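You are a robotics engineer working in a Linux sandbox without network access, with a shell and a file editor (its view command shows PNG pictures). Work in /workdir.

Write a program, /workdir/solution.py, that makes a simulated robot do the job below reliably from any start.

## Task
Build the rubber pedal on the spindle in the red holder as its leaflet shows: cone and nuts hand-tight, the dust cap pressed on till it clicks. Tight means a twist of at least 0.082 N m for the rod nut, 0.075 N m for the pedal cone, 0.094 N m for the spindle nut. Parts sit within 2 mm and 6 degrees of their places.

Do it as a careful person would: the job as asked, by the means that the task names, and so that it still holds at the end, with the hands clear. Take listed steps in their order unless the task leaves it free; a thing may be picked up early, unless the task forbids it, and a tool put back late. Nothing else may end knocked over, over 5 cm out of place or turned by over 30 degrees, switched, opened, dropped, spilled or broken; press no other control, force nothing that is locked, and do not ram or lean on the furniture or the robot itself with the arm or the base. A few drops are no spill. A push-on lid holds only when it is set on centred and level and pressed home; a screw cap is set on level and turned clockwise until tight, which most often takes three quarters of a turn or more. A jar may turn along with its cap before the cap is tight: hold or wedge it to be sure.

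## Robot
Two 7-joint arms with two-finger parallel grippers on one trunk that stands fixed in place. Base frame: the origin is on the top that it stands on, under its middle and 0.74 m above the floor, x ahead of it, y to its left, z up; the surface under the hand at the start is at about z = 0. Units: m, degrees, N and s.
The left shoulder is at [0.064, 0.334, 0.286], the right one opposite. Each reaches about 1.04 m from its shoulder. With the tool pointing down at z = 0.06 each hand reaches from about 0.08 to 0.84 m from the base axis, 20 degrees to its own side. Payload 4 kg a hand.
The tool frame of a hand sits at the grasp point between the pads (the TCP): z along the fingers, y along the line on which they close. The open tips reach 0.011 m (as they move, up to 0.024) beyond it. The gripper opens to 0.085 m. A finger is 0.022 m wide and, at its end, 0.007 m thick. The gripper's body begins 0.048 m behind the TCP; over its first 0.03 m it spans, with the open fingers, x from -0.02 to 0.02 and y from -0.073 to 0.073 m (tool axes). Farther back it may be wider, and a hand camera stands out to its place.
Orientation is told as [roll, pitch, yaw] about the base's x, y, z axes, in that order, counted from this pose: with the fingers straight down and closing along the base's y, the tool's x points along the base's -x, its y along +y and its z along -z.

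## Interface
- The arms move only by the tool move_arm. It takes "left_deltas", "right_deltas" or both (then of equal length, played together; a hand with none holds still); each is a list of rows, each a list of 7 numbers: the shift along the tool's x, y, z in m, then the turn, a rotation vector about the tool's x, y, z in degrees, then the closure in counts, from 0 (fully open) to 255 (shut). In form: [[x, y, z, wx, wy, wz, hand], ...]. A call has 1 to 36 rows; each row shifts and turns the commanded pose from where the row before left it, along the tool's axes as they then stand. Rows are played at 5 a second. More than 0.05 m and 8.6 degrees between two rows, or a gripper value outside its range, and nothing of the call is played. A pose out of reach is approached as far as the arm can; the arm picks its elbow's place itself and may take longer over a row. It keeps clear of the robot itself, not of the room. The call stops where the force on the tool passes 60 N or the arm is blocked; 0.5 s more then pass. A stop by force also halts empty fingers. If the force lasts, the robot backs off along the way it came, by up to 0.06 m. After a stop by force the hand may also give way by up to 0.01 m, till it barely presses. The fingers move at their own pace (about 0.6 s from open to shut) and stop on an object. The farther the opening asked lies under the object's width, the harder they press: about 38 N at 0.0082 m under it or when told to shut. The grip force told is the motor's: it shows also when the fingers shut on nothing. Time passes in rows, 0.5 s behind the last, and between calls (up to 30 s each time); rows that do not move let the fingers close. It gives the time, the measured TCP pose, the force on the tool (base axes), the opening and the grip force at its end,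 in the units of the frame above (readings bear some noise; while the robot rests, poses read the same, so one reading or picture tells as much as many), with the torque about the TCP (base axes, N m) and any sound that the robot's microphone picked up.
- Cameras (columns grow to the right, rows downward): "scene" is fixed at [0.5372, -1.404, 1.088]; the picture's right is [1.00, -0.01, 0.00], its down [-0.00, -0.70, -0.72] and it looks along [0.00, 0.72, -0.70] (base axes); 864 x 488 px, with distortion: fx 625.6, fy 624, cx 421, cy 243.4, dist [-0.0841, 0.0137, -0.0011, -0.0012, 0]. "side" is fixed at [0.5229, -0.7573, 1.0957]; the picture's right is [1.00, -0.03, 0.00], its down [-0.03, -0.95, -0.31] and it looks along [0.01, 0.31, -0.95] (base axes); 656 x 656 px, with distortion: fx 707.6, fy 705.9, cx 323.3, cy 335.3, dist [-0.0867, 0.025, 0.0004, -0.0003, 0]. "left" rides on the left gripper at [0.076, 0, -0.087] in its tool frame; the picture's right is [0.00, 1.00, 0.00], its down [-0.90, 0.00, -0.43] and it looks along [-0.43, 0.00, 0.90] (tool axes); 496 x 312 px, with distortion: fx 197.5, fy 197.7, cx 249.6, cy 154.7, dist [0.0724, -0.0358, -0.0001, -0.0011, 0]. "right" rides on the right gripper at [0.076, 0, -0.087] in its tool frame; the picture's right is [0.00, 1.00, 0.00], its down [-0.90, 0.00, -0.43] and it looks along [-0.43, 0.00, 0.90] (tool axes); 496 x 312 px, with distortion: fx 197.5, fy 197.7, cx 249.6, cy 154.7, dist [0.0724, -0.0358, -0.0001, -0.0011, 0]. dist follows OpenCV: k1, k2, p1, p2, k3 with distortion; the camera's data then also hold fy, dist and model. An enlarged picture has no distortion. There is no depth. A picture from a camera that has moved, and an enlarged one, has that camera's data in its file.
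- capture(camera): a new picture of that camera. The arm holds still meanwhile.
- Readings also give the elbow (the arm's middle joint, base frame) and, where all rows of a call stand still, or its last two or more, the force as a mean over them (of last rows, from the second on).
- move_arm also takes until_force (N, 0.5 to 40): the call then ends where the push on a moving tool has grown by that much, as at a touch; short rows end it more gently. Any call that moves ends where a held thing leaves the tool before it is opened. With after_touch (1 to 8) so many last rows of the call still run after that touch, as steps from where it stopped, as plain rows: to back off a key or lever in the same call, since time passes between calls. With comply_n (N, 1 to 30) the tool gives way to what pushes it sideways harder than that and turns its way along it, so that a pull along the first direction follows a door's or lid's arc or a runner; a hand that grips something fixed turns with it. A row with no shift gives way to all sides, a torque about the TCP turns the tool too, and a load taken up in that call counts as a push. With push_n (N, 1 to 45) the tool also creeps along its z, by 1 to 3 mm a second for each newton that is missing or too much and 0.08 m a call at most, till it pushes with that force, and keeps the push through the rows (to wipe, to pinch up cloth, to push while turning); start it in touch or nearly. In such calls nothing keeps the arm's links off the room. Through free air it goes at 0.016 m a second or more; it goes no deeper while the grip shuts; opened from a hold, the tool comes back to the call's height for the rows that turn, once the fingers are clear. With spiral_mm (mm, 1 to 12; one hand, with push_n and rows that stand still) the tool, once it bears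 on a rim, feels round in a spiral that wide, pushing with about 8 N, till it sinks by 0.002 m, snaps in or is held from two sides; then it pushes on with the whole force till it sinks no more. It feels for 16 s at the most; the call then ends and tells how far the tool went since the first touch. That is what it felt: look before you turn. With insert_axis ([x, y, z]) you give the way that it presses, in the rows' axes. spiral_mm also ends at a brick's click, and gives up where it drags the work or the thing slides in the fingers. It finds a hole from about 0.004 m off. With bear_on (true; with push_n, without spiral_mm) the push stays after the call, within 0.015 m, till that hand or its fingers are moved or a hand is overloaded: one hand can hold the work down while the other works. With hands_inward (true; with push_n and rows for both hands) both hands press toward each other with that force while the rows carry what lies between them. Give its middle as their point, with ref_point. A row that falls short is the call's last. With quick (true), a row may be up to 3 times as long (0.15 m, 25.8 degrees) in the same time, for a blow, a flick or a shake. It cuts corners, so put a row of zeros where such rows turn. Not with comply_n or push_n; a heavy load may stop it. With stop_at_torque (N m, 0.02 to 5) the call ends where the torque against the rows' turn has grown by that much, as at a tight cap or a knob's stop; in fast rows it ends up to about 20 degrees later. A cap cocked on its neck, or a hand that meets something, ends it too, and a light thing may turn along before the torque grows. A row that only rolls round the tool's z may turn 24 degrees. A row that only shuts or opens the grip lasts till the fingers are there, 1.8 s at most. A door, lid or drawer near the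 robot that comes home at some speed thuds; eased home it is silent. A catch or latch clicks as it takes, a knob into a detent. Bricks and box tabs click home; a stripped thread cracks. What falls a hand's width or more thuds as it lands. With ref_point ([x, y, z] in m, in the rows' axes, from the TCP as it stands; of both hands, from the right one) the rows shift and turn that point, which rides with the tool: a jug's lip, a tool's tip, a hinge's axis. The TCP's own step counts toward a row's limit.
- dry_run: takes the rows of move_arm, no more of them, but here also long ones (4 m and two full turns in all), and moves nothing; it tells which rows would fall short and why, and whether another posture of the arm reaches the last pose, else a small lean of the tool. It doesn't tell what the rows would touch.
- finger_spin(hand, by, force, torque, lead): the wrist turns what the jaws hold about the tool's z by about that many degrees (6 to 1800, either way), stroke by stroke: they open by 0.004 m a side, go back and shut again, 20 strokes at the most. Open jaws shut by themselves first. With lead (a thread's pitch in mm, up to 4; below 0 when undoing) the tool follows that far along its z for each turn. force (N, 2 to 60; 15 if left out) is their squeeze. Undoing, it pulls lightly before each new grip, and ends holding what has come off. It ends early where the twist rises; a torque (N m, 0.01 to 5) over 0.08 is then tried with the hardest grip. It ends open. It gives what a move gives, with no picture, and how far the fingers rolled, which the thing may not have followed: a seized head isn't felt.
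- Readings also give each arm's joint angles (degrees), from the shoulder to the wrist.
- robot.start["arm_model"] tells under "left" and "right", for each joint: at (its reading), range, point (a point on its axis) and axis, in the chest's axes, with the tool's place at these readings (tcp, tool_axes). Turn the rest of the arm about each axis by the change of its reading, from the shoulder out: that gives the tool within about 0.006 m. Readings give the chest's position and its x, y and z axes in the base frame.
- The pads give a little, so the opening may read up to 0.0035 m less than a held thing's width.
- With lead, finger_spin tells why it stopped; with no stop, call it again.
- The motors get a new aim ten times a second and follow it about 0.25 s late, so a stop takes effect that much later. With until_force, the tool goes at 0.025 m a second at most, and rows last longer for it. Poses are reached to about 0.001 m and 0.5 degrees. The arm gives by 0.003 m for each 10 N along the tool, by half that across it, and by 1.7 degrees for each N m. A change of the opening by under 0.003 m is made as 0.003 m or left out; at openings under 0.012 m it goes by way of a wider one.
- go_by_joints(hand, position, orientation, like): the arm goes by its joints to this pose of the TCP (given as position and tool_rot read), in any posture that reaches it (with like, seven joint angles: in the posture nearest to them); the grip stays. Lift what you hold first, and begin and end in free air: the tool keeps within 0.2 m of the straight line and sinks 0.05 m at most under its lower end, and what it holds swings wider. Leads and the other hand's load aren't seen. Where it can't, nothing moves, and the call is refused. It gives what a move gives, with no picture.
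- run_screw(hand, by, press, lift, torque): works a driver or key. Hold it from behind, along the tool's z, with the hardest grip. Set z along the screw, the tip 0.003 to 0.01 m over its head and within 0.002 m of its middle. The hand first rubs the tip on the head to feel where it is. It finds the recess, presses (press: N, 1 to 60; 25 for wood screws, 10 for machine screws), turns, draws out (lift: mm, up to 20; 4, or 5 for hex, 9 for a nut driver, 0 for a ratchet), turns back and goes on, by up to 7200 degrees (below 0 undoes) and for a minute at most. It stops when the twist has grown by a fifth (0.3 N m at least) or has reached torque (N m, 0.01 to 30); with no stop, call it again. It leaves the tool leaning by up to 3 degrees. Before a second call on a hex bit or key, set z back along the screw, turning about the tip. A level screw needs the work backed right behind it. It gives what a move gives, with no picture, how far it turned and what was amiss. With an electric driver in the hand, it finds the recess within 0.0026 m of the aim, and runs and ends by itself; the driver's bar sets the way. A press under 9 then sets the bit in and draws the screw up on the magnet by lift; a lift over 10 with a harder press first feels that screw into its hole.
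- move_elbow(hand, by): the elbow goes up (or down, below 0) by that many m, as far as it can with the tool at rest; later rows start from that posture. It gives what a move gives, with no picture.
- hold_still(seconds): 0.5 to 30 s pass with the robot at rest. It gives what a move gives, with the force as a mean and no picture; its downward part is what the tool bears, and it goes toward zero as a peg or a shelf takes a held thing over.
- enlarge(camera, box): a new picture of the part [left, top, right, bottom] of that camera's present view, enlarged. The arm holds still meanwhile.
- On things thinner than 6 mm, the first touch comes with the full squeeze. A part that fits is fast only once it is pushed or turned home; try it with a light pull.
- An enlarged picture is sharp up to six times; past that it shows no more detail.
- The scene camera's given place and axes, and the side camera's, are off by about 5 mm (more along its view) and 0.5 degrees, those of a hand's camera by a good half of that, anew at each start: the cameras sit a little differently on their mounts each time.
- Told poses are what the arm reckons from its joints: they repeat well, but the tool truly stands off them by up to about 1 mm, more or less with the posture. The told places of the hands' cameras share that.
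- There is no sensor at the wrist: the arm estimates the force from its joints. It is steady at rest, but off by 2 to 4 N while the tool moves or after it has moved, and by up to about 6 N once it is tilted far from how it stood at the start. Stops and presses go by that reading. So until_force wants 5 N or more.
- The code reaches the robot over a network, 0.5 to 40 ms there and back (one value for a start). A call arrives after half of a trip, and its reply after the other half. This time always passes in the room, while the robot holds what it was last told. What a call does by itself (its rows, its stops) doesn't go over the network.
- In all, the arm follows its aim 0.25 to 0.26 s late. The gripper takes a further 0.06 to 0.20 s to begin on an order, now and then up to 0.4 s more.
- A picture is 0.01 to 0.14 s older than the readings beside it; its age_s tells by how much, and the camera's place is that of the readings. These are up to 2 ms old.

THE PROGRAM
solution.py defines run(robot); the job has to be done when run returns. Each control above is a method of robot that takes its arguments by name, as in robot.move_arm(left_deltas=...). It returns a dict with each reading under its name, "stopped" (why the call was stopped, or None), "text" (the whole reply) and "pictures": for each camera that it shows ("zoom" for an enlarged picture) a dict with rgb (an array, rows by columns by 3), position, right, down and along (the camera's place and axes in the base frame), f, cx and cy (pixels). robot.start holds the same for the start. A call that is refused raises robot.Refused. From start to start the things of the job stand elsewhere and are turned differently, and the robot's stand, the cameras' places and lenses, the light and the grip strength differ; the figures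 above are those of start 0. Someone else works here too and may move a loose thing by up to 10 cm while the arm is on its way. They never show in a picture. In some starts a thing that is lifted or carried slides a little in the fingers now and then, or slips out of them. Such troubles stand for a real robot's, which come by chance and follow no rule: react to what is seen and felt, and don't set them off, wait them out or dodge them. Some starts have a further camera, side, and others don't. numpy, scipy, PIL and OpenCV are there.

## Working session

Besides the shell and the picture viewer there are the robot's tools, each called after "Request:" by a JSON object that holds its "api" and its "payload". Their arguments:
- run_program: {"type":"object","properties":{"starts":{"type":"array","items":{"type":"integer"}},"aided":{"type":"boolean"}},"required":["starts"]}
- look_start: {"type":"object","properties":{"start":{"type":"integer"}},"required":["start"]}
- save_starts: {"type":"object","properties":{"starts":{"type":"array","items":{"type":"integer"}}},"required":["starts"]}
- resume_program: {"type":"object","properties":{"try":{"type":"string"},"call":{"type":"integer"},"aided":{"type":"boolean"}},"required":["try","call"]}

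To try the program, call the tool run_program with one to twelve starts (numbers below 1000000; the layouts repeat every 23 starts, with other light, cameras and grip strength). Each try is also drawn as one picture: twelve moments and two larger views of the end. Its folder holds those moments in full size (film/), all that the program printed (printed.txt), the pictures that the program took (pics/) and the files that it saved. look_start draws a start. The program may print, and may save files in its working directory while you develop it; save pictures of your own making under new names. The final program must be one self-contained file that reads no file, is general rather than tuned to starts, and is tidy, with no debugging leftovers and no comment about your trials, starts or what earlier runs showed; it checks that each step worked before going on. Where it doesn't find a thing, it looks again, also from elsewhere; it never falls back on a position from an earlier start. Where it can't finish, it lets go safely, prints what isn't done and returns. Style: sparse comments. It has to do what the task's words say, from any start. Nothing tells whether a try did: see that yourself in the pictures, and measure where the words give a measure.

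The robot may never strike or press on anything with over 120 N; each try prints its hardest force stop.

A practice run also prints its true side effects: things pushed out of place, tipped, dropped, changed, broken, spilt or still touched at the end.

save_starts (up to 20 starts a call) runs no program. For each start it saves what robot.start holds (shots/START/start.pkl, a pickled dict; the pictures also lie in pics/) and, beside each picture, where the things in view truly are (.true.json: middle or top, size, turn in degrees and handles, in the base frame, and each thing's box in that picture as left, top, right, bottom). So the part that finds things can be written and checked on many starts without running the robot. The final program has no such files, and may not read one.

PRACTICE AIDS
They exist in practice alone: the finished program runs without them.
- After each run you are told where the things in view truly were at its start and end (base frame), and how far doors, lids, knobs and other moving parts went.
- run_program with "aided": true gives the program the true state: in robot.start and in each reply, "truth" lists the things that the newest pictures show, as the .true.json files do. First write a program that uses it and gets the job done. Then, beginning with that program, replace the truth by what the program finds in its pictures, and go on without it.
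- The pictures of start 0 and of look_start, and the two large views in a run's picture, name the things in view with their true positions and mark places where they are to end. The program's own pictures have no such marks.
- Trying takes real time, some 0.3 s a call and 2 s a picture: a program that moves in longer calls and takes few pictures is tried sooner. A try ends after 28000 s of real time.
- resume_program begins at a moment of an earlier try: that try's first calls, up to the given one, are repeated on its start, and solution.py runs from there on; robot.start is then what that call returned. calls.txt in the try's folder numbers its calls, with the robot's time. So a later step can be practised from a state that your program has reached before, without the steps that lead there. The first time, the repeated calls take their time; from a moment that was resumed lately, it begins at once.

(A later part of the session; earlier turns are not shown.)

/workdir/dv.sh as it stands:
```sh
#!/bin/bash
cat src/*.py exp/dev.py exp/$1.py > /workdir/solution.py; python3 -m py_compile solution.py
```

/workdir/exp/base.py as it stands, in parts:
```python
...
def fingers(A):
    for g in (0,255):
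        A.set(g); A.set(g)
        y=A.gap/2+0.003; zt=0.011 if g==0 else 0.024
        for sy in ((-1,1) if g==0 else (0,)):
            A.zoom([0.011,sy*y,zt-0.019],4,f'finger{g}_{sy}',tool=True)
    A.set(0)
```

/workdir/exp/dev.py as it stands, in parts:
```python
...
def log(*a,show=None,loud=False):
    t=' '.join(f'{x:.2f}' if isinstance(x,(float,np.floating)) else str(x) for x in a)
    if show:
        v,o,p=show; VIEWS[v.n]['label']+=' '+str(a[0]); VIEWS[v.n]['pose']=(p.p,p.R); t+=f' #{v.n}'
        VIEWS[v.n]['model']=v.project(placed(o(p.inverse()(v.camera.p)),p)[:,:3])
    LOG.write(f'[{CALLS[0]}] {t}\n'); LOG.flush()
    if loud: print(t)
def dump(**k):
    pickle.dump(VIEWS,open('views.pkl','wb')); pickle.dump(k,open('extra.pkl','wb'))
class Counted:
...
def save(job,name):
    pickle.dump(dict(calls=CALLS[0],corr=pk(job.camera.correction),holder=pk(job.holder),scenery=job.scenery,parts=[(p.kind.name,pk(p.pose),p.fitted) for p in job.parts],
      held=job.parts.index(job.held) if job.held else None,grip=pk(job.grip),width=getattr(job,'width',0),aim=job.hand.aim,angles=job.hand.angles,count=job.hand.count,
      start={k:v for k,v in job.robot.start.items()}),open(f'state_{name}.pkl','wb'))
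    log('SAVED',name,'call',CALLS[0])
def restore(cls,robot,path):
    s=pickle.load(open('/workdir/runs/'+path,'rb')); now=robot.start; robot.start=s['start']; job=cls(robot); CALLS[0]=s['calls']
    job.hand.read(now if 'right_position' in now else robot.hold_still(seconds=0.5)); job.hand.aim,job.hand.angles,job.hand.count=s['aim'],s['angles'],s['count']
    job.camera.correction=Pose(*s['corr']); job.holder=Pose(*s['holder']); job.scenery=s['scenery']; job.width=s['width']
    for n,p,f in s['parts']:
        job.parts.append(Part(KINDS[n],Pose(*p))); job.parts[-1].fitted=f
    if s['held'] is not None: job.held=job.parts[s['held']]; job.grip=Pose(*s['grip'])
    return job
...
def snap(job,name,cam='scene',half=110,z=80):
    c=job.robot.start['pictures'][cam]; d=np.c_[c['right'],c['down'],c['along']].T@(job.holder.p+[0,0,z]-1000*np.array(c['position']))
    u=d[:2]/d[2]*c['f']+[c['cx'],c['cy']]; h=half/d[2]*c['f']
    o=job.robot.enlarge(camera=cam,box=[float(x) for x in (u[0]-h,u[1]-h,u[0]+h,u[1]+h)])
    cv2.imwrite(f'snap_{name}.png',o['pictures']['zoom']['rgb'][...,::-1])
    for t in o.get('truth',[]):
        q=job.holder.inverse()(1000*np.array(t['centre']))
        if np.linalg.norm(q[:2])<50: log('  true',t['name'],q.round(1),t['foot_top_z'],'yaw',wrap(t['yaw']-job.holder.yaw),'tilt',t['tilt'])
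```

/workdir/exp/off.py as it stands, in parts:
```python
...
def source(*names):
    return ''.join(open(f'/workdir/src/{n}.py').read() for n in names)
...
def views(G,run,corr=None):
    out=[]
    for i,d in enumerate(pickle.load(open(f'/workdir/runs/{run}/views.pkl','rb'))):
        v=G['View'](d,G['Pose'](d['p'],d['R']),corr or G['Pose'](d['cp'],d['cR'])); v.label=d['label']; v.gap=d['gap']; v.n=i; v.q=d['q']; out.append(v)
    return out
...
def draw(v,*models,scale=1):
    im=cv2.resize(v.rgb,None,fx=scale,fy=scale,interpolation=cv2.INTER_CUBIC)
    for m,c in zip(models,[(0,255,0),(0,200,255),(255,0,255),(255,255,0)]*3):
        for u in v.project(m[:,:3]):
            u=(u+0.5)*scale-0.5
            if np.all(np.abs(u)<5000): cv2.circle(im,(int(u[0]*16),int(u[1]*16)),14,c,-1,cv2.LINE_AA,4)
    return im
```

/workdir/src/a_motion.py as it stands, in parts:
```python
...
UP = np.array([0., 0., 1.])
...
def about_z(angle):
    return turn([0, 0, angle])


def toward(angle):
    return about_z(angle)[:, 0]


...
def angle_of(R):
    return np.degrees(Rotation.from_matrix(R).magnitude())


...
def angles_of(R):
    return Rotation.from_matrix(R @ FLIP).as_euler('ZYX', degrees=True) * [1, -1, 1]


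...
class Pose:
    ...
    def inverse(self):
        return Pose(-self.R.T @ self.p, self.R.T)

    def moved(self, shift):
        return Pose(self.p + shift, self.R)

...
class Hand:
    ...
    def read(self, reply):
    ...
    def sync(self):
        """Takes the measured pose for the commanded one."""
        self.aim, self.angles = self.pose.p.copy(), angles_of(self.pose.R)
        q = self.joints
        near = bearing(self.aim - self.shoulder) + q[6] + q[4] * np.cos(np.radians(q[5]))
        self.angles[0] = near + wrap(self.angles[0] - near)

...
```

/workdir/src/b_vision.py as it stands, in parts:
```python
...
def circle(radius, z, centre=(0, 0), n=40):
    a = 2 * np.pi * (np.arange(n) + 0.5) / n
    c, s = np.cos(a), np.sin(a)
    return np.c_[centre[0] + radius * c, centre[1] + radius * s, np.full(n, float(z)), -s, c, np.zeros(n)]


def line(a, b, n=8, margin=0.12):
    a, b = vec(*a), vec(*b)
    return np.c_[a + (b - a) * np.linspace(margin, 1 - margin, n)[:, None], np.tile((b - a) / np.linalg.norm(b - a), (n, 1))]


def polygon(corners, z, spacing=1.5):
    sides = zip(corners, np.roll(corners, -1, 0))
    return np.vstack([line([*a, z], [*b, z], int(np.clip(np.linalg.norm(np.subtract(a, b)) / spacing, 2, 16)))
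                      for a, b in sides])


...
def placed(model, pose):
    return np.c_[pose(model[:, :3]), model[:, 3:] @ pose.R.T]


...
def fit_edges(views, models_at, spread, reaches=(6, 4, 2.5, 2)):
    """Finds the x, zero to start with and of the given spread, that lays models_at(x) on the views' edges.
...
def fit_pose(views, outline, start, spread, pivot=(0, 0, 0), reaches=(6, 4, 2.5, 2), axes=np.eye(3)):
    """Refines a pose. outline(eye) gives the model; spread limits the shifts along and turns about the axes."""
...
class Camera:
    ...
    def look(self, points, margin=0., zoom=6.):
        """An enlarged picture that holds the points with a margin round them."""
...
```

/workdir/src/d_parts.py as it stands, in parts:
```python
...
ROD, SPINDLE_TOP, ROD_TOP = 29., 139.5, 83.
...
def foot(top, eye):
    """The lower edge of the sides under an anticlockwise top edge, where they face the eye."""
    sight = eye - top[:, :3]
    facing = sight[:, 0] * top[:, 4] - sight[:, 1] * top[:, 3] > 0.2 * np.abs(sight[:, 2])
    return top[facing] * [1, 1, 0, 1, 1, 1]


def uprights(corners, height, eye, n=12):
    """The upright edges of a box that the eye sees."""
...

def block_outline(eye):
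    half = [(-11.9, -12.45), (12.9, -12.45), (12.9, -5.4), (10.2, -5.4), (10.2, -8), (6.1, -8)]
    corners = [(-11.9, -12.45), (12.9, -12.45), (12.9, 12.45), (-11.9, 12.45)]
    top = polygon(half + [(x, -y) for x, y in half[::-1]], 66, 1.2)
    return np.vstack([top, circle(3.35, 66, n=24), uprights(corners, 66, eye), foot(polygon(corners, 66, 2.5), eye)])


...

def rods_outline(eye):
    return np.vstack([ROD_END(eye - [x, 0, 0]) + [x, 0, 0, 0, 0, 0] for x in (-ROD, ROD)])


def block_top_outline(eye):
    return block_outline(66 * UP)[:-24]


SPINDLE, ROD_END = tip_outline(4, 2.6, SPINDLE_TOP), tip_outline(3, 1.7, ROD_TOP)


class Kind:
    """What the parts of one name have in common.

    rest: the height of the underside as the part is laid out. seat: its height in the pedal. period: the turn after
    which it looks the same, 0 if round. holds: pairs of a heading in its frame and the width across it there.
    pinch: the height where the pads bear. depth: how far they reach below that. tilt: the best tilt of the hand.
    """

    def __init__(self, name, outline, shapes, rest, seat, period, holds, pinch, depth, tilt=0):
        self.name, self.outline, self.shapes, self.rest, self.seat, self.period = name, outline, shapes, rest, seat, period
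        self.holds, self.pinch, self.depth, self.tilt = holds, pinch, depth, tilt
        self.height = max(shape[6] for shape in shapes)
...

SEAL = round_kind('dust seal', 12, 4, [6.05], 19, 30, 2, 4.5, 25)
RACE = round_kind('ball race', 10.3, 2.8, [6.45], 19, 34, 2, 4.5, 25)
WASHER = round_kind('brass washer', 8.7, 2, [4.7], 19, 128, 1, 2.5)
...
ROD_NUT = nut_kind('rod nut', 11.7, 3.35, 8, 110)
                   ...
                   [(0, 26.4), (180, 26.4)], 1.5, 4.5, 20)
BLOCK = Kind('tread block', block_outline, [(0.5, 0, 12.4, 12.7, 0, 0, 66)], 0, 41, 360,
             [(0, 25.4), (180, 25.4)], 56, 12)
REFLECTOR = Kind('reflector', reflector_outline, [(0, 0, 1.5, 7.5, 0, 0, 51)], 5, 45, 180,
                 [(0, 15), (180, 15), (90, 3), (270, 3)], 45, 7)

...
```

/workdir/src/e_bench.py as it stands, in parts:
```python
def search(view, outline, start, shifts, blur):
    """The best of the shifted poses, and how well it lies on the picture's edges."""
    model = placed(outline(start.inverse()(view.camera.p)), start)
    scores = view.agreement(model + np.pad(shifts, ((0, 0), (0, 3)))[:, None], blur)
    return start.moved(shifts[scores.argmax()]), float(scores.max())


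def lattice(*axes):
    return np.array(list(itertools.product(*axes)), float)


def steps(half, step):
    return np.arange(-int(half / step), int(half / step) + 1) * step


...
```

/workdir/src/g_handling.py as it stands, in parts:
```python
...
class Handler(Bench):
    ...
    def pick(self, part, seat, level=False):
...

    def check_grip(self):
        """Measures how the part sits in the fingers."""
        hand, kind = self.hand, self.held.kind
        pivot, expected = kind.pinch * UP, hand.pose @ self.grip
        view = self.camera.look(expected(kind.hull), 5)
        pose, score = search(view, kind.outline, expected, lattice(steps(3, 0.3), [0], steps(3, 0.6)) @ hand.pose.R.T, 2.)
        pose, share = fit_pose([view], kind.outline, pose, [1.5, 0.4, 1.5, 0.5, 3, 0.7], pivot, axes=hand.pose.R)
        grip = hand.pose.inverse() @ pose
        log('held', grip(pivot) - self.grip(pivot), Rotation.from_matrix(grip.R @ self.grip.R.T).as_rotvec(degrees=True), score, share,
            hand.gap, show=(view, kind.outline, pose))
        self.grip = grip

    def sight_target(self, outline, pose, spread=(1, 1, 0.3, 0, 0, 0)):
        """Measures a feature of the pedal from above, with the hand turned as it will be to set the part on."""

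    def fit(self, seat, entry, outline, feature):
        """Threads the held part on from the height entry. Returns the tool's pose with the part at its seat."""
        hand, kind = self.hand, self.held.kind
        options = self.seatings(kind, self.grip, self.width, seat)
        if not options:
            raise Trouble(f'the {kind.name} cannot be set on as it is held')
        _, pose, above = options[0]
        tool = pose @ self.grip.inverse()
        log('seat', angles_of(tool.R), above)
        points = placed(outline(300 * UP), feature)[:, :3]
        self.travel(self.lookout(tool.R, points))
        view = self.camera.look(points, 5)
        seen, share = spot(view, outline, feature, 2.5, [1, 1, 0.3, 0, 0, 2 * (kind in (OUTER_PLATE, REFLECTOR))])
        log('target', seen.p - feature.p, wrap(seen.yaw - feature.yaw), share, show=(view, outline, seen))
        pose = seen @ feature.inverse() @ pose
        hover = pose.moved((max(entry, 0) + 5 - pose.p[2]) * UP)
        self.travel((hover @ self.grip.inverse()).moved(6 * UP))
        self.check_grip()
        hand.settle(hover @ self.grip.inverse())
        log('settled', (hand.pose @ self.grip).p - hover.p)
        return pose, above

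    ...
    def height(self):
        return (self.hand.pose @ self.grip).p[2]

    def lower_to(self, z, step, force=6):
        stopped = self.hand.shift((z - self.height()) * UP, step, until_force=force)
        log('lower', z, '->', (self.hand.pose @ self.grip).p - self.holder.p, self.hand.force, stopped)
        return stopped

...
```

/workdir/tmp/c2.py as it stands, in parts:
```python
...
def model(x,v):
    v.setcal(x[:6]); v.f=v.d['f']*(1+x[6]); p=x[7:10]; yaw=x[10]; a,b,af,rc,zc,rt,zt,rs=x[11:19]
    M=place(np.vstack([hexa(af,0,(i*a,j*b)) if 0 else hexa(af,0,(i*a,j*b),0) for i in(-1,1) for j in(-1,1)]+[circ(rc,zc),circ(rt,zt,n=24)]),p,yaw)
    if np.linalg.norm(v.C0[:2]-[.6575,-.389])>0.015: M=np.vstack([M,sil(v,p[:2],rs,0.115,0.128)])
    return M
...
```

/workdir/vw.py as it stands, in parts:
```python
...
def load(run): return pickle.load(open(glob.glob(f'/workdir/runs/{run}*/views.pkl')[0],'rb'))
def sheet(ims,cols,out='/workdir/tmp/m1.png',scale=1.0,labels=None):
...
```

View /workdir/tmp/m1.png

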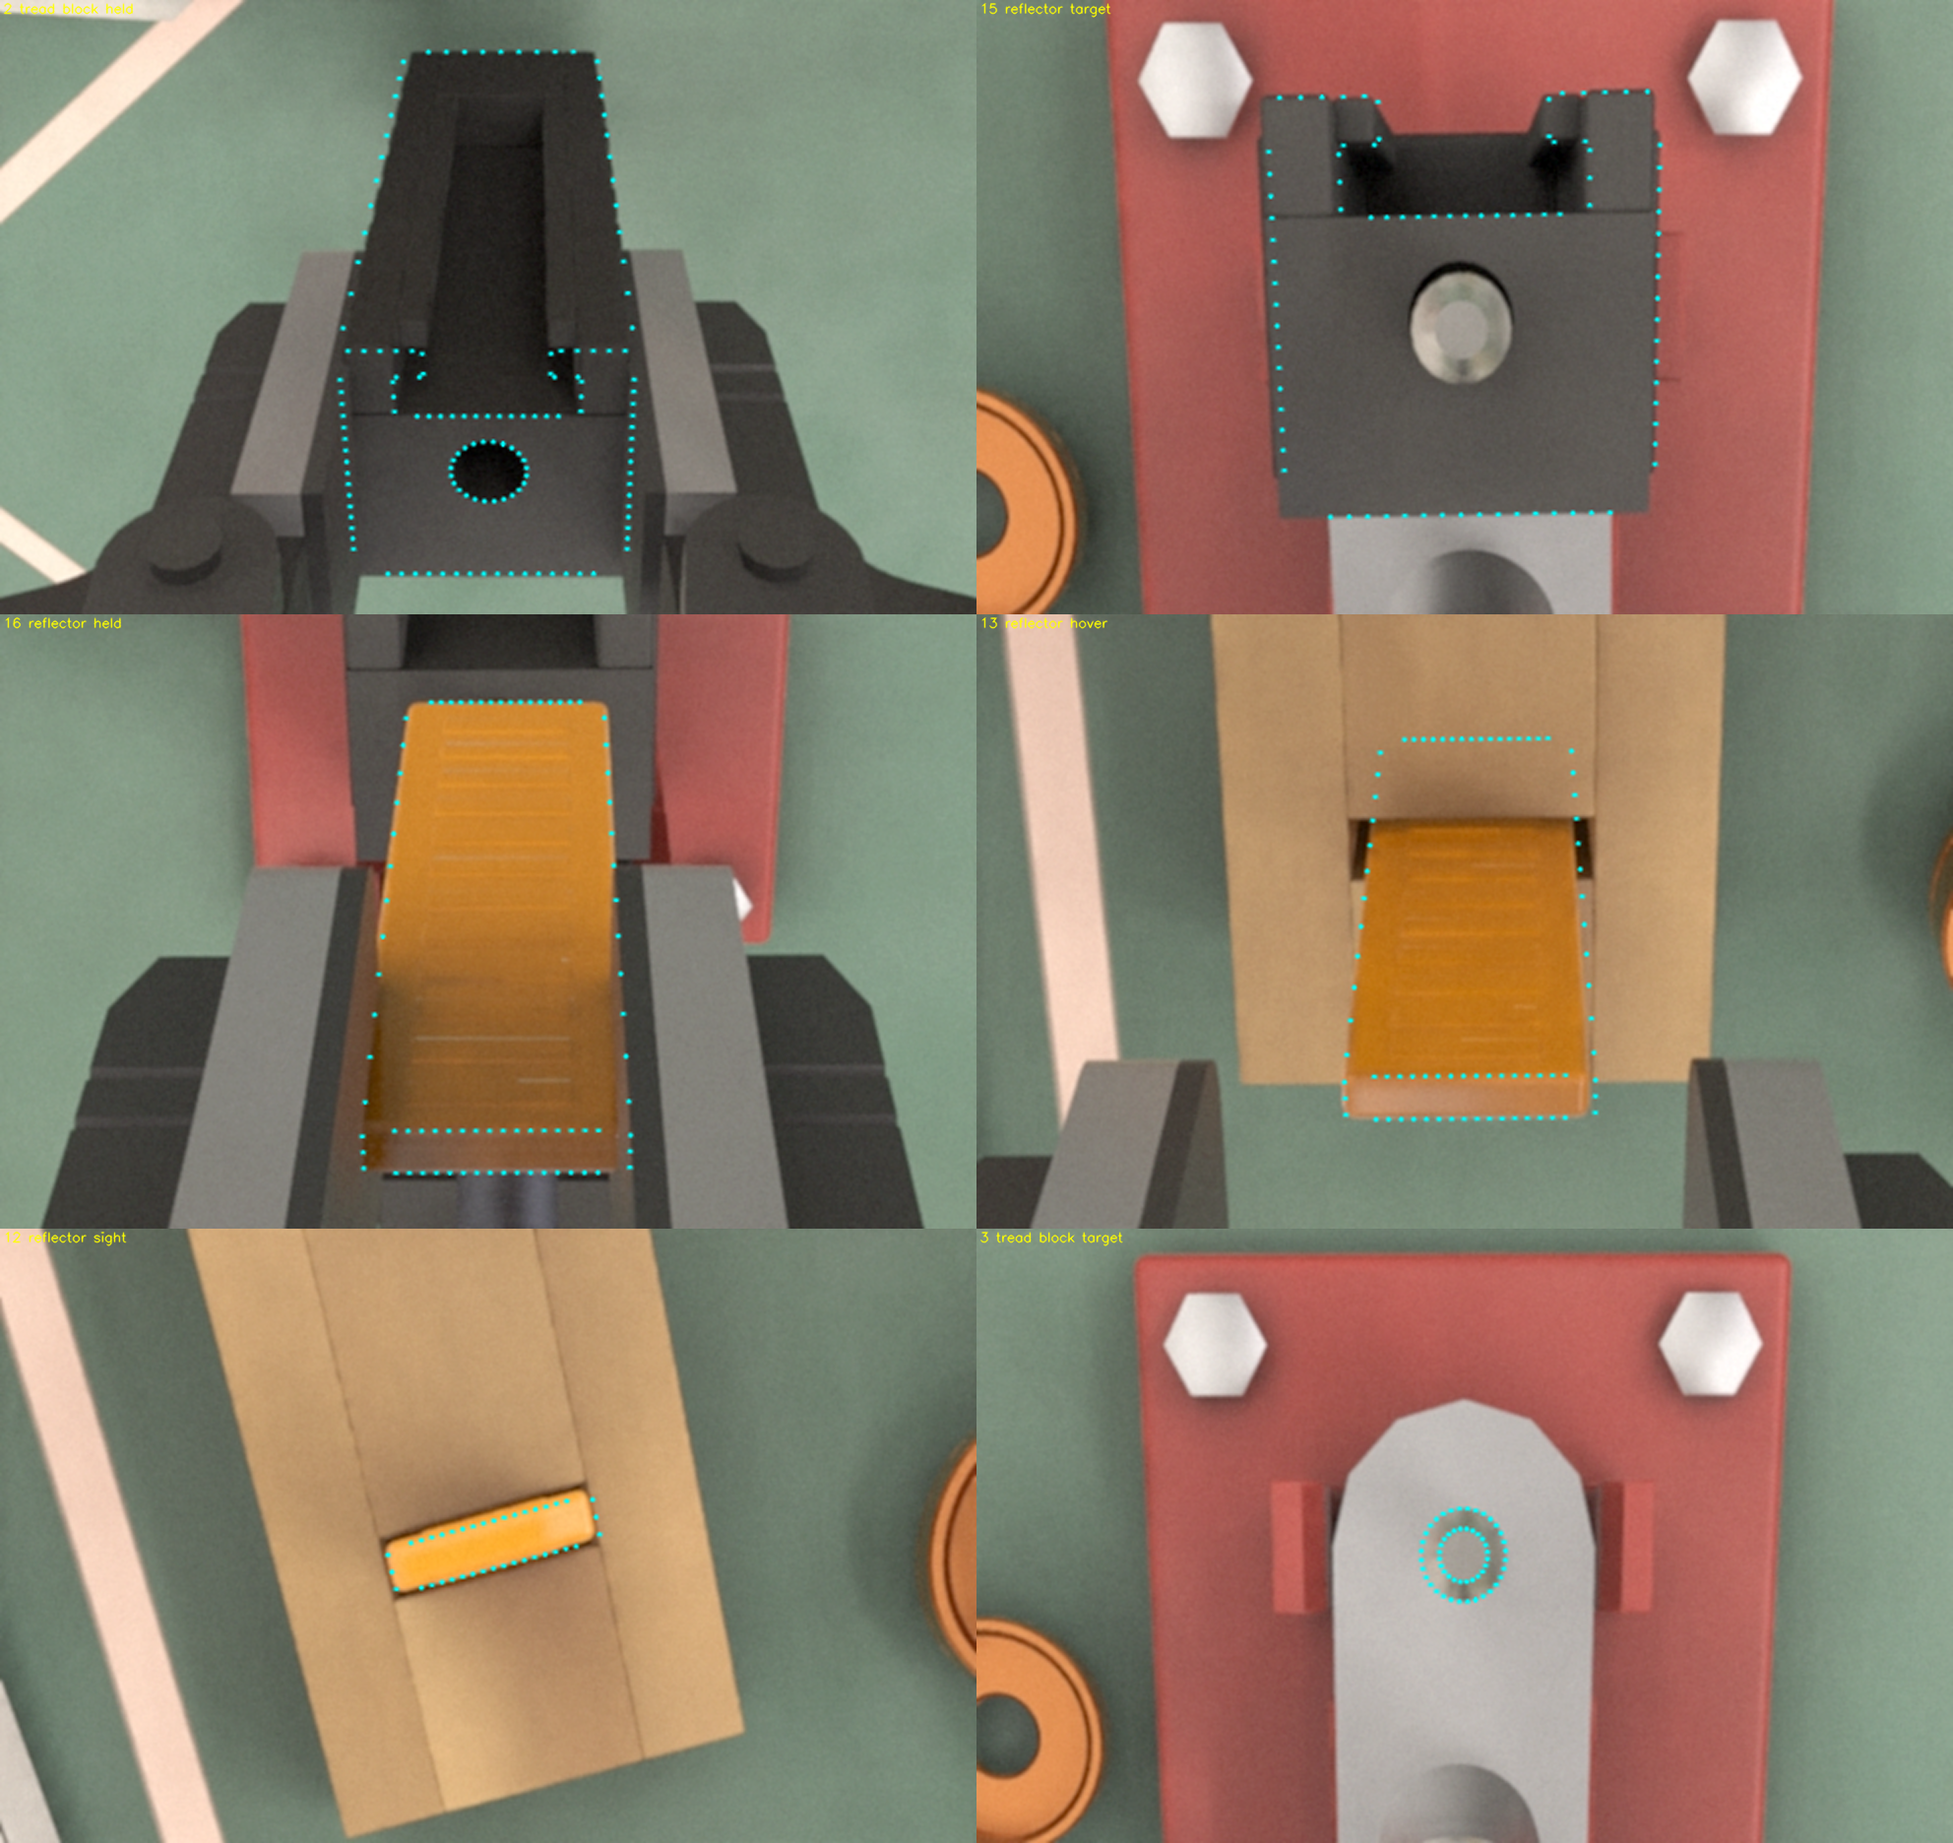

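```bash
cd /workdir && cat > tmp/t3.py <<'EOF'
from exp.off import *
exec(source('a_motion','b_vision','c_space','d_parts','e_bench'))
def raw(run): return pickle.load(open(f'runs/{run}/views.pkl','rb'))
def joint(groups,model,p0,sp,names,zs=0.4,reaches=(6,4,3,2,2,2)):
    # groups: list of (views, pose)
    vs=[v for g,_ in groups for v in g]; k=len(p0)
    def at(x):
        out=[]
        for i,(g,P) in enumerate(groups):
            y=x[k+4*i:k+4*i+4]; Q=Pose(P.p+y[:3],about_z(P.yaw+y[3]))
            out+=[placed(model(np.array(p0)+x[:k],P.inverse()(v.camera.p),v),Q) for v in g]
        return out
    x,sh=fit_edges(vs,at,list(sp)+[1,1,zs,1]*len(groups),reaches)
    print(dict(zip(names.split(),(np.array(p0)+x[:k]).round(2).tolist())),round(sh,2),x[k:].reshape(-1,4).round(2).tolist())
    return [draw(v,m,scale=1.3) for v,m in zip(vs,at(x))]
def G(run,*idx):
    V=views(globals(),run); R=raw(run); return [V[i] for i in idx],Pose(*R[idx[0]]['pose'])
def L(a,b,n=8): return line(a,b,n)
def block(p,eye,v):
    xb,xs,xl,xf,yh,ys,yl,zl,r,zf=p; H=66; m=[L((xb,-yh,H),(xb,yh,H),14),circle(r,H,n=24)]
    m.append(L((xs,-ys,H),(xs,ys,H),12))
    for s in(-1,1):
        m+=[L((xb,s*yh,H),(xf,s*yh,H),12),L((xf,s*yh,H),(xf,s*ys,H),4),L((xs,s*ys,H),(xf,s*ys,H),5)]
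        if eye[0]>0: m+=[L((xf,s*ys,zl),(xf,s*yl,zl),3),L((xl,s*ys,zl),(xl,s*yl,zl),3),L((xl,s*yl,zl),(xf,s*yl,zl),3)]
        if eye[0]>30: m+=[L((xf,s*yh,0),(xf,s*yh,H),14),L((xf,s*yl,zf),(xf,s*yl,zl),14)]
        if eye[0]<-30: m+=[L((xb,s*yh,0),(xb,s*yh,H),14)]
    if eye[0]>30: m+=[L((xf,-yh,0),(xf,yh,0),12),L((xf,-yl,zf),(xf,yl,zf),6),L((xs,-yl,zf),(xs,yl,zf),6)]
    if eye[0]<-30: m+=[L((xb,-yh,0),(xb,yh,0),12)]
    return np.vstack(m)
ims=joint([G('009_start0',0,1),G('009_start0',6,7)],block,[-12,6,10.2,13,12.1,7.9,5.4,62,3.35,11],[.4]*7+[1,.2,2],'xb xs xl xf yh ys yl zl r zf')
def refl(p,eye,v):
    t,w,h=p; c=[(-t,-w),(t,-w),(t,w),(-t,w)]; m=[L((*a,h),(*b,h),n) for a,b,n in zip(c,c[1:]+c[:1],(3,14,3,14))]
    if abs(eye[0])>30: m+=[L((np.sign(eye[0])*t,s*w,22),(np.sign(eye[0])*t,s*w,h),12) for s in(-1,1)]
    return np.vstack(m)
ims+=joint([G('009_start0',12,13),G('009_start0',18,19)],refl,[1.7,7.35,51],[.3,.3,.01],'t w h',1.5)
def seal(p,eye,v): return np.vstack([circle(p[0],4,n=48),circle(p[1],p[2],n=32),circle(p[3],4,n=32)])
ims+=joint([G('008_start0',18,19)],seal,[12,6.05,3,7.2],[.3,.3,1,.3],'R r zr r2',1)
def race(p,eye,v): return np.vstack([circle(p[0],p[2],n=48),circle(p[1],p[2],n=32)])
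ims+=joint([G('008_start0',24,25)],race,[10.4,6.45,2.8],[.3,.3,.01],'R r z',1)
sheet(ims,3)
EOF
./py tmp/t3.py
```

```text
{'xb': -12.0, 'xs': 6.07, 'xl': 10.41, 'xf': 12.96, 'yh': 12.61, 'ys': 8.05, 'yl': 5.22, 'zl': 62.14, 'r': 3.36, 'zf': 11.0} 0.85 [[0.04, 0.19, -0.15, 0.06], [0.06, 0.02, 0.04, 0.26]]
{'t': 1.77, 'w': 7.24, 'h': 51.0} 0.8 [[0.37, -0.02, -0.75, 0.27], [-0.5, -0.14, -0.87, -0.08]]
{'R': 11.98, 'r': 6.12, 'zr': 3.37, 'r2': 6.97} 0.67 [[0.31, -0.04, 0.08, 0.0]]
{'R': 10.24, 'r': 6.52, 'z': 2.8} 0.59 [[-0.02, 0.07, 0.42, 0.0]]
```

View /workdir/tmp/m1.png

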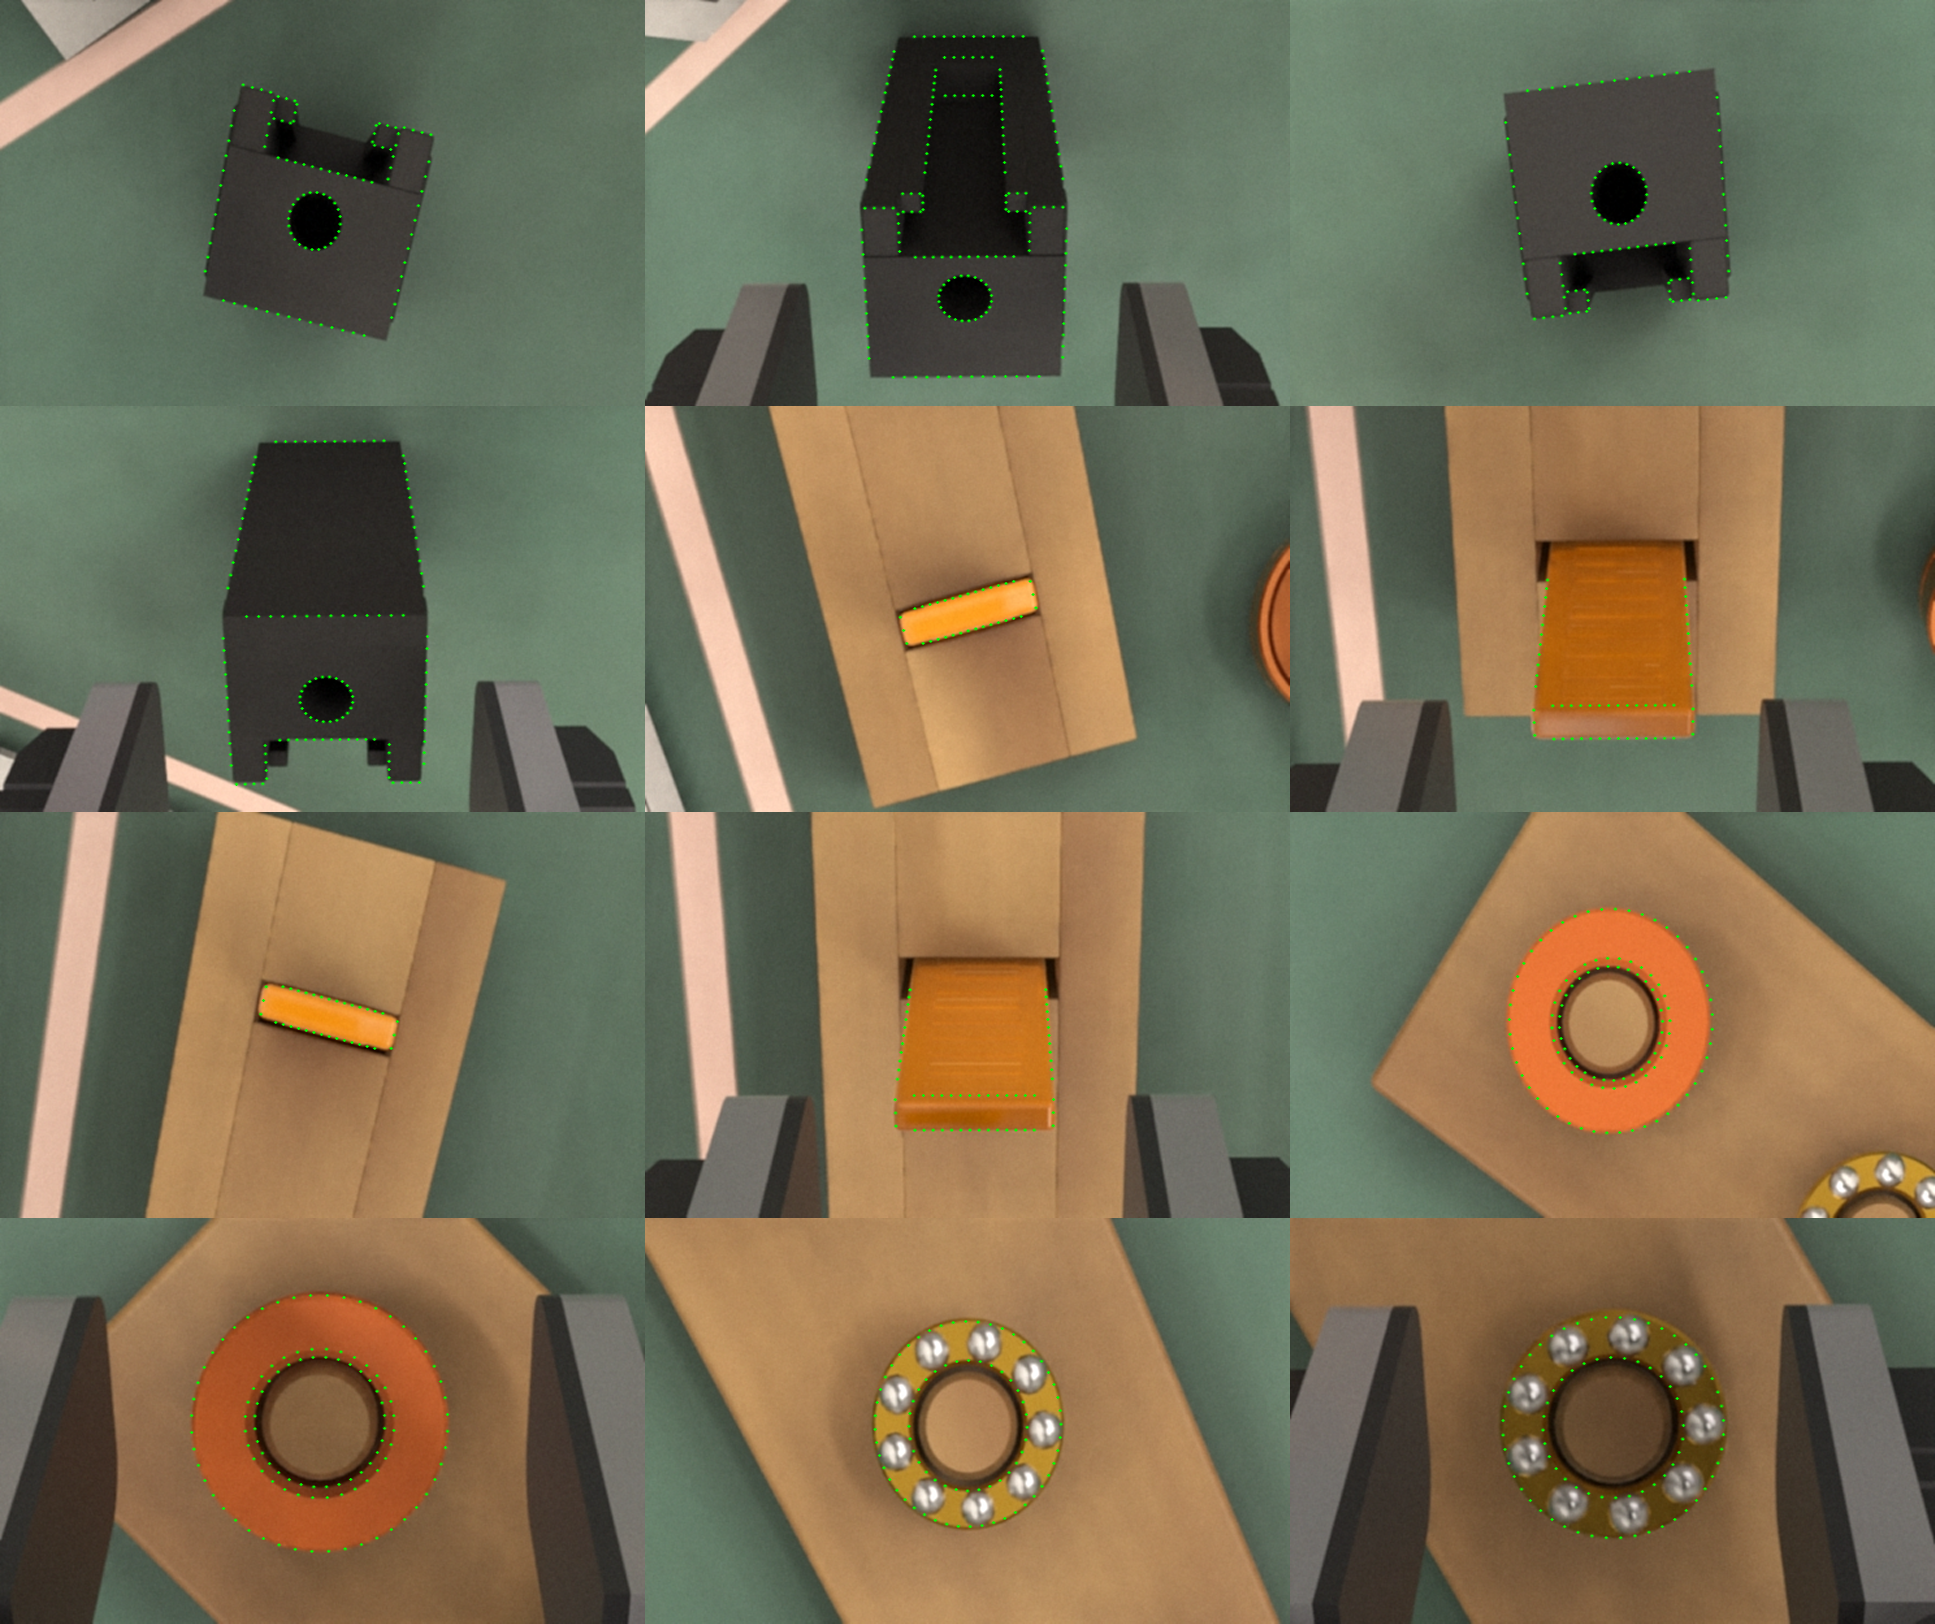

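```bash
cd /workdir && python3 - <<'EOF'
s=open('src/d_parts.py').read()
a=s.index("def block_outline"); b=s.index("def rods_outline")
s=s[:a]+'''def block_top_outline(eye):
    half = [(-12, -12.3), (13, -12.3), (13, -8), (6, -8)]
    return polygon(half + [(x, -y) for x, y in half[::-1]], 66, 1.2)


def block_outline(eye):
    corners = [(-12, -12.3), (13, -12.3), (13, 12.3), (-12, 12.3)]
    return np.vstack([block_top_outline(eye), circle(3.35, 66, n=24), uprights(corners, 66, eye),
                      foot(polygon(corners, 66, 2.), eye)])


def reflector_outline(eye):
    corners = [(-1.65, -7.25), (1.65, -7.25), (1.65, 7.25), (-1.65, 7.25)]
    top = polygon(corners, 50.3, 0.9)
    return np.vstack([top, uprights(corners, 50.3, eye), foot(top, eye)])


'''+s[b:]
s=s.replace('''def block_top_outline(eye):
    return block_outline(66 * UP)[:-24]


''','')
s=s.replace("[(0, 25.4), (180, 25.4)]","[(0, 24), (180, 24)]").replace("[(0.5, 0, 12.4, 12.7, 0, 0, 66)]","[(0.5, 0, 12.5, 12, 0, 0, 66)]")
s=s.replace("[(0, 0, 1.5, 7.5, 0, 0, 51)], 5, 45, 180,","[(0, 0, 1.7, 7.3, 0, 0, 50.5)], 5, 52, 180,").replace("[(0, 15), (180, 15), (90, 3), (270, 3)]","[(0, 14.7), (180, 14.7), (90, 3.4), (270, 3.4)]")
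s=s.replace("'dust seal', 12, 4, [6.05]","'dust seal', 12, 4, [6.1, 7]").replace("'ball race', 10.3, 2.8, [6.45]","'ball race', 10.3, 3.2, [6.5]")
open('src/d_parts.py','w').write(s)
s=open('src/g_handling.py').read()
a=s.index("    def check_grip"); b=s.index("    def fit(")
s=s[:a]+'''    def check_grip(self):
        """Measures how the part sits in the fingers."""
        hand, kind = self.hand, self.held.kind
        pivot, expected = kind.pinch * UP, hand.pose @ self.grip
        view = self.camera.look(expected(kind.hull), 5)
        pose, score = search(view, kind.outline, expected, lattice(steps(1.5, 0.25), steps(0.5, 0.25), [0]) @ hand.pose.R.T, 2.)
        pose, share = fit_pose([view], kind.outline, pose, [1, 0.4, 0.02, 0.3, 0.3, 0.7], pivot, (4, 3, 2.5, 2), hand.pose.R)
        loose, _ = fit_pose([view], kind.outline, pose, [3, 0.4, 3, 0.3, 2, 0.7], pivot, (4, 3, 2.5, 2), hand.pose.R)
        grip = hand.pose.inverse() @ pose
        log('held', grip(pivot) - self.grip(pivot), Rotation.from_matrix(grip.R @ self.grip.R.T).as_rotvec(degrees=True), score, share,
            hand.gap, 'loose', (hand.pose.inverse() @ loose)(pivot) - grip(pivot), angle_of(loose.R.T @ pose.R), show=(view, kind.outline, pose))
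        self.grip = grip

'''+s[b:]
open('src/g_handling.py','w').write(s)
EOF
cat > exp/e7.py <<'EOF'
def run(robot):
    robot=Counted(robot); job=restore(Handler,robot,'009_start0/state_outer.pkl'); hand=job.hand
    try:
        def one(kind): return min((p for p in job.parts if p.kind is kind and not p.fitted),key=lambda p:p.pose.p[0])
        kind=ROD_NUT; LABEL[0]=kind.name; part=one(kind)
        seat=job.holder@Pose(ROD*toward(0)+kind.seat*UP)
        job.pick(part,seat,True)
        pose,above=job.fit(seat,121,ROD_END,seat.moved(-72*UP))
        save(job,'nut_hover')
        for z in (121,119,117,115,113):
            if job.lower_to(z,1) or job.height()>z+2.5: break
        snap(job,'nut0',half=50,z=115)
        for i in range(4):
            o=hand.read(robot.finger_spin(hand='right',by=360,lead=1.0,torque=0.1)); hand.sync()
            log(o['text'][:900].replace('\n',' | ') if i==0 else o['text'][-500:].replace('\n',' | ')); log(list(o.keys()) if i==0 else '',angles_of(hand.pose.R),job.height())
            snap(job,f'nut{i+1}',half=50,z=115)
    except Trouble as e: log('TROUBLE',e,loud=True)
    finally: dump()
EOF
./dv.sh e7; sed -i 's/if np.linalg.norm(q\[:2\])<50: log/if np.linalg.norm(q[:2])<50 and (q[2]>100 or "all" in name): log/' exp/dev.py; ./dv.sh e7; tail -2 runs/009_start0/calls.txt
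```

```text
298 468.6 s enlarge
299 468.6 s enlarge
```

Request:
{"api": "resume_program", "payload": {"try": "009_start0", "call": 299, "aided": true}}

```text
start 0: the program ran to its end; ended at 631 s after 36 calls; force stops 0; side effects: none; picture: runs/010_start0/film.png
truly, at the start (base frame, m): dust seal middle [0.404, -0.333, 0.021], turned -36.0 degrees; pedal ball race middle [0.438, -0.358, 0.021], turned -36.0 degrees; inner plate middle [0.521, -0.26, 0.043], turned -55.0 degrees; pedal barrel middle [0.567, -0.233, 0.033], turned -3.0 degrees; tread block middle [0.587, -0.174, 0.033], turned 4.0 degrees; tread block middle [0.635, -0.262, 0.033], turned 73.0 degrees; pedal reflector middle [0.748, -0.331, 0.031], turned -46.0 degrees; pedal reflector middle [0.783, -0.366, 0.031], turned -46.0 degrees; outer plate middle [0.863, -0.455, 0.014], turned -45.0 degrees; race cup middle [0.703, -0.356, 0.005], turned -46.0 degrees; pedal ball race middle [0.472, -0.382, 0.021], turned -36.0 degrees; brass washer middle [0.506, -0.407, 0.02], turned -36.0 degrees; rod nut middle [0.488, -0.534, 0.004], turned 63.0 degrees; rod nut middle [0.842, -0.503, 0.004], turned 98.0 degrees; pedal cone middle [0.836, -0.632, 0.007], turned -120.0 degrees; spindle nut middle [0.74, -0.51, 0.004], turned -163.0 degrees
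truly, at the end (base frame, m): inner plate middle [0.658, -0.389, 0.077], turned -46.0 degrees; pedal barrel middle [0.658, -0.389, 0.074], turned -16.0 degrees; tread block middle [0.678, -0.41, 0.074], turned -46.0 degrees; tread block middle [0.637, -0.367, 0.074], turned 132.0 degrees; pedal reflector middle [0.724, -0.459, 0.002], turned -42.0 degrees; pedal reflector middle [0.687, -0.345, 0.009], turned 142.0 degrees; outer plate middle [0.658, -0.389, 0.109], turned -46.0 degrees; race cup middle [0.703, -0.356, 0.005], turned -47.0 degrees; pedal ball race middle [0.472, -0.382, 0.021], turned -36.0 degrees; brass washer middle [0.506, -0.407, 0.02], turned -36.0 degrees; rod nut middle [0.678, -0.41, 0.116], turned 74.0 degrees; rod nut middle [0.842, -0.503, 0.004], turned 98.0 degrees; pedal cone middle [0.836, -0.632, 0.007], turned -120.0 degrees; spindle nut middle [0.74, -0.51, 0.004], turned -163.0 degrees; pedal dust cap middle [0.59, -0.309, 0.016], turned 106.0 degrees; slotted block middle [0.766, -0.349, 0.011], turned -46.0 degrees
```

```bash
cd /workdir && cat runs/010_start0/log.txt | cut -c1-1200
```

```text
[299] grip rod nut 0.10 [-27.  -0.   0.] 11.70 room 25.00
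[303] sight rod nut [ 487.97 -534.78   -0.01] 63.12 0.75 #0
[305] hover [0.18 0.03 0.01] 0.62 #1
[305] both [ 488.   -534.73   -0.15] 62.92 0.70
[308] at [-0.6  -0.29  0.65]
[309] gap 12.00 31.60 [ 0.1 -1.1  0.3]
[311] held [-0.41 -0.39  0.  ] [-0.01  0.01 -0.01] 0.87 0.49 12.00 loose [-0.56  0.2   0.92] 1.37 #2
[311] seat [-14.97   0.2    0.01] 2
[313] target [ 0.74 -0.    0.02] -0.00 0.64 #3
[315] held [0.19 0.37 0.  ] [-0.03  0.01 -0.04] 0.78 0.66 12.00 loose [-0.67  0.14  0.9 ] 1.27 #4
[321] settled [ 0.18 -0.18  0.66]
[321] SAVED nut_hover call 321
[322] lower 121 -> [ 20.67 -20.54 120.5 ] [-0.3 -1.1  0.6] None
[323] lower 119 -> [ 20.77 -20.64 119.6 ] [-0.3 -0.8  0.7] None
[324] lower 117 -> [ 20.99 -20.3  115.91] [-0.7 -0.1 -0.2] None
[325] lower 115 -> [ 20.99 -20.3  115.91] [-0.7 -0.1  0.2] None
[326] lower 113 -> [ 21.53 -20.61 115.61] [-0.8 -0.3  4.2] None
[327]   true outer plate [  0.2   0.6 109. ] [0.107, 0.11] yaw 1.15 tilt 0
[327]   true rod nut [ 29.9   0.7 120. ] [0.116, 0.124] yaw 120.15 tilt 0
[328] time_s: 536.1 | left_position: [0.2102, 0.198, 0.5011] | left_tool_rot: [-0.1, -0.1, 0.0] | left_ft_force: [-1.9, 2.2, -0.8] | left_mean force: [-1.89, 2.17, -0.77] | left_wrist_torque: [-0.31, -0.24, 0.08] | left_finger_gap: 0.0853 | left_grasp_force: 0.1 | left_joint angles: [35.5, -12.8, -3.5, 81.4, -0.8, 111.3, 140.8] | left_elbow: [-0.0129, 0.3889, 0.696] | right_position: [0.6773, -0.4099, 0.1404] | right_tool_rot: [-0.8, 0.1, 164.8] | right_ft_force: [-1.4, 0.4, -1.0] | right_mean force: [-1.39, 0.35, -0.94] | right_wrist_torque: [-0.13, -0.04, -0.1] | right_finger_gap: 0.0192 | right_grasp_force: 0.1 | right_joint angles: [-7.4, 50.5, 1.2, 58.7, -1.8, 70.6, -6.4] | right_elbow: [0.381, -0.3771, 0.5529] | chest position: [-0.0002, -0.0, 0.2857] | chest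 axes: [[1.0, 0.0, 0.0], [0.0, 1.0, 0.0], [0.0, 0.0, 1.0]] | fingers rolled: 360.0 | strokes: 4
[328] ['stopped', 'text', 'time_s', 'left_position', 'left_tool_rot', 'left_ft_force', 'left_mean force', 'left_wrist_torque', 'left_finger_gap', 'left_grasp_force', 'left_joint angles', 'left_elbow', 'right_position', 'right_tool_rot', 'right_ft_force', 'right_mean force', 'right_wrist_torque', 'right_finger_gap', 'right_grasp_force', 'right_joint angles', 'right_elbow', 'chest position', 'chest axes', 'fingers rolled', 'strokes', 'truth', 'pictures'] [-15.2   0.1   0.8] 114.55
[329]   true outer plate [  0.2   0.6 109. ] [0.107, 0.11] yaw -0.85 tilt 0
[329]   true rod nut [ 29.2  -0.1 119. ] [0.115, 0.123] yaw 120.15 tilt 0
[330] -0.0129, 0.3889, 0.696] | right_position: [0.6778, -0.4096, 0.1396] | right_tool_rot: [-0.7, 0.1, 164.9] | right_ft_force: [-0.3, -0.9, -0.1] | right_mean force: [-0.26, -0.92, -0.07] | right_wrist_torque: [0.06, 0.29, -0.06] | right_finger_gap: 0.0192 | right_grasp_force: 0.0 | right_joint angles: [-7.3, 50.6, 1.3, 58.7, -1.9, 70.6, -6.4] | right_elbow: [0.3819, -0.3758, 0.553] | chest position: [-0.0002, -0.0, 0.2857] | chest axes: [[1.0, 0.0, 0.0], [0.0, 1.0, 0.0], [0.0, 0.0, 1.0]] | fingers rolled: 360.0 | strokes: 4
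[330]  [-15.1   0.1   0.7] 113.75
[331]   true outer plate [  0.2   0.6 109. ] [0.107, 0.11] yaw -0.85 tilt 0
[331]   true rod nut [ 29.2  -0.1 118. ] [0.114, 0.122] yaw 120.15 tilt 0
[332]  [-0.0129, 0.3889, 0.696] | right_position: [0.6773, -0.4109, 0.1396] | right_tool_rot: [-1.1, 0.1, 164.7] | right_ft_force: [-0.7, -1.8, 0.2] | right_mean force: [-0.76, -1.78, 0.18] | right_wrist_torque: [0.22, 0.18, -0.11] | right_finger_gap: 0.0192 | right_grasp_force: 0.1 | right_joint angles: [-7.6, 50.5, 1.2, 58.9, -2.1, 70.4, -6.3] | right_elbow: [0.3809, -0.3779, 0.554] | chest position: [-0.0002, -0.0, 0.2857] | chest axes: [[1.0, 0.0, 0.0], [0.0, 1.0, 0.0], [0.0, 0.0, 1.0]] | fingers rolled: 360.0 | strokes: 4
[332]  [-15.3   0.1   1.1] 113.76
[333]   true outer plate [  0.2   0.6 109. ] [0.107, 0.11] yaw -0.85 tilt 0
[333]   true rod nut [ 29.2  -0.1 117. ] [0.113, 0.121] yaw 120.15 tilt 0
[334] w: [-0.0129, 0.3889, 0.696] | right_position: [0.6776, -0.4107, 0.1389] | right_tool_rot: [-1.3, -0.3, 164.3] | right_ft_force: [0.9, -0.3, 0.6] | right_mean force: [0.91, -0.44, 0.67] | right_wrist_torque: [0.0, 0.24, -0.13] | right_finger_gap: 0.0192 | right_grasp_force: 0.0 | right_joint angles: [-7.8, 50.9, 1.1, 58.2, -2.3, 71.1, -6.4] | right_elbow: [0.3832, -0.3792, 0.551] | chest position: [-0.0002, -0.0, 0.2857] | chest axes: [[1.0, 0.0, 0.0], [0.0, 1.0, 0.0], [0.0, 0.0, 1.0]] | fingers rolled: 360.0 | strokes: 4
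[334]  [-15.7  -0.3   1.3] 113.06
[335]   true outer plate [  0.2   0.6 109. ] [0.107, 0.11] yaw -0.85 tilt 0
[335]   true rod nut [ 29.2  -0.1 116. ] [0.112, 0.12] yaw 119.15 tilt 0
```

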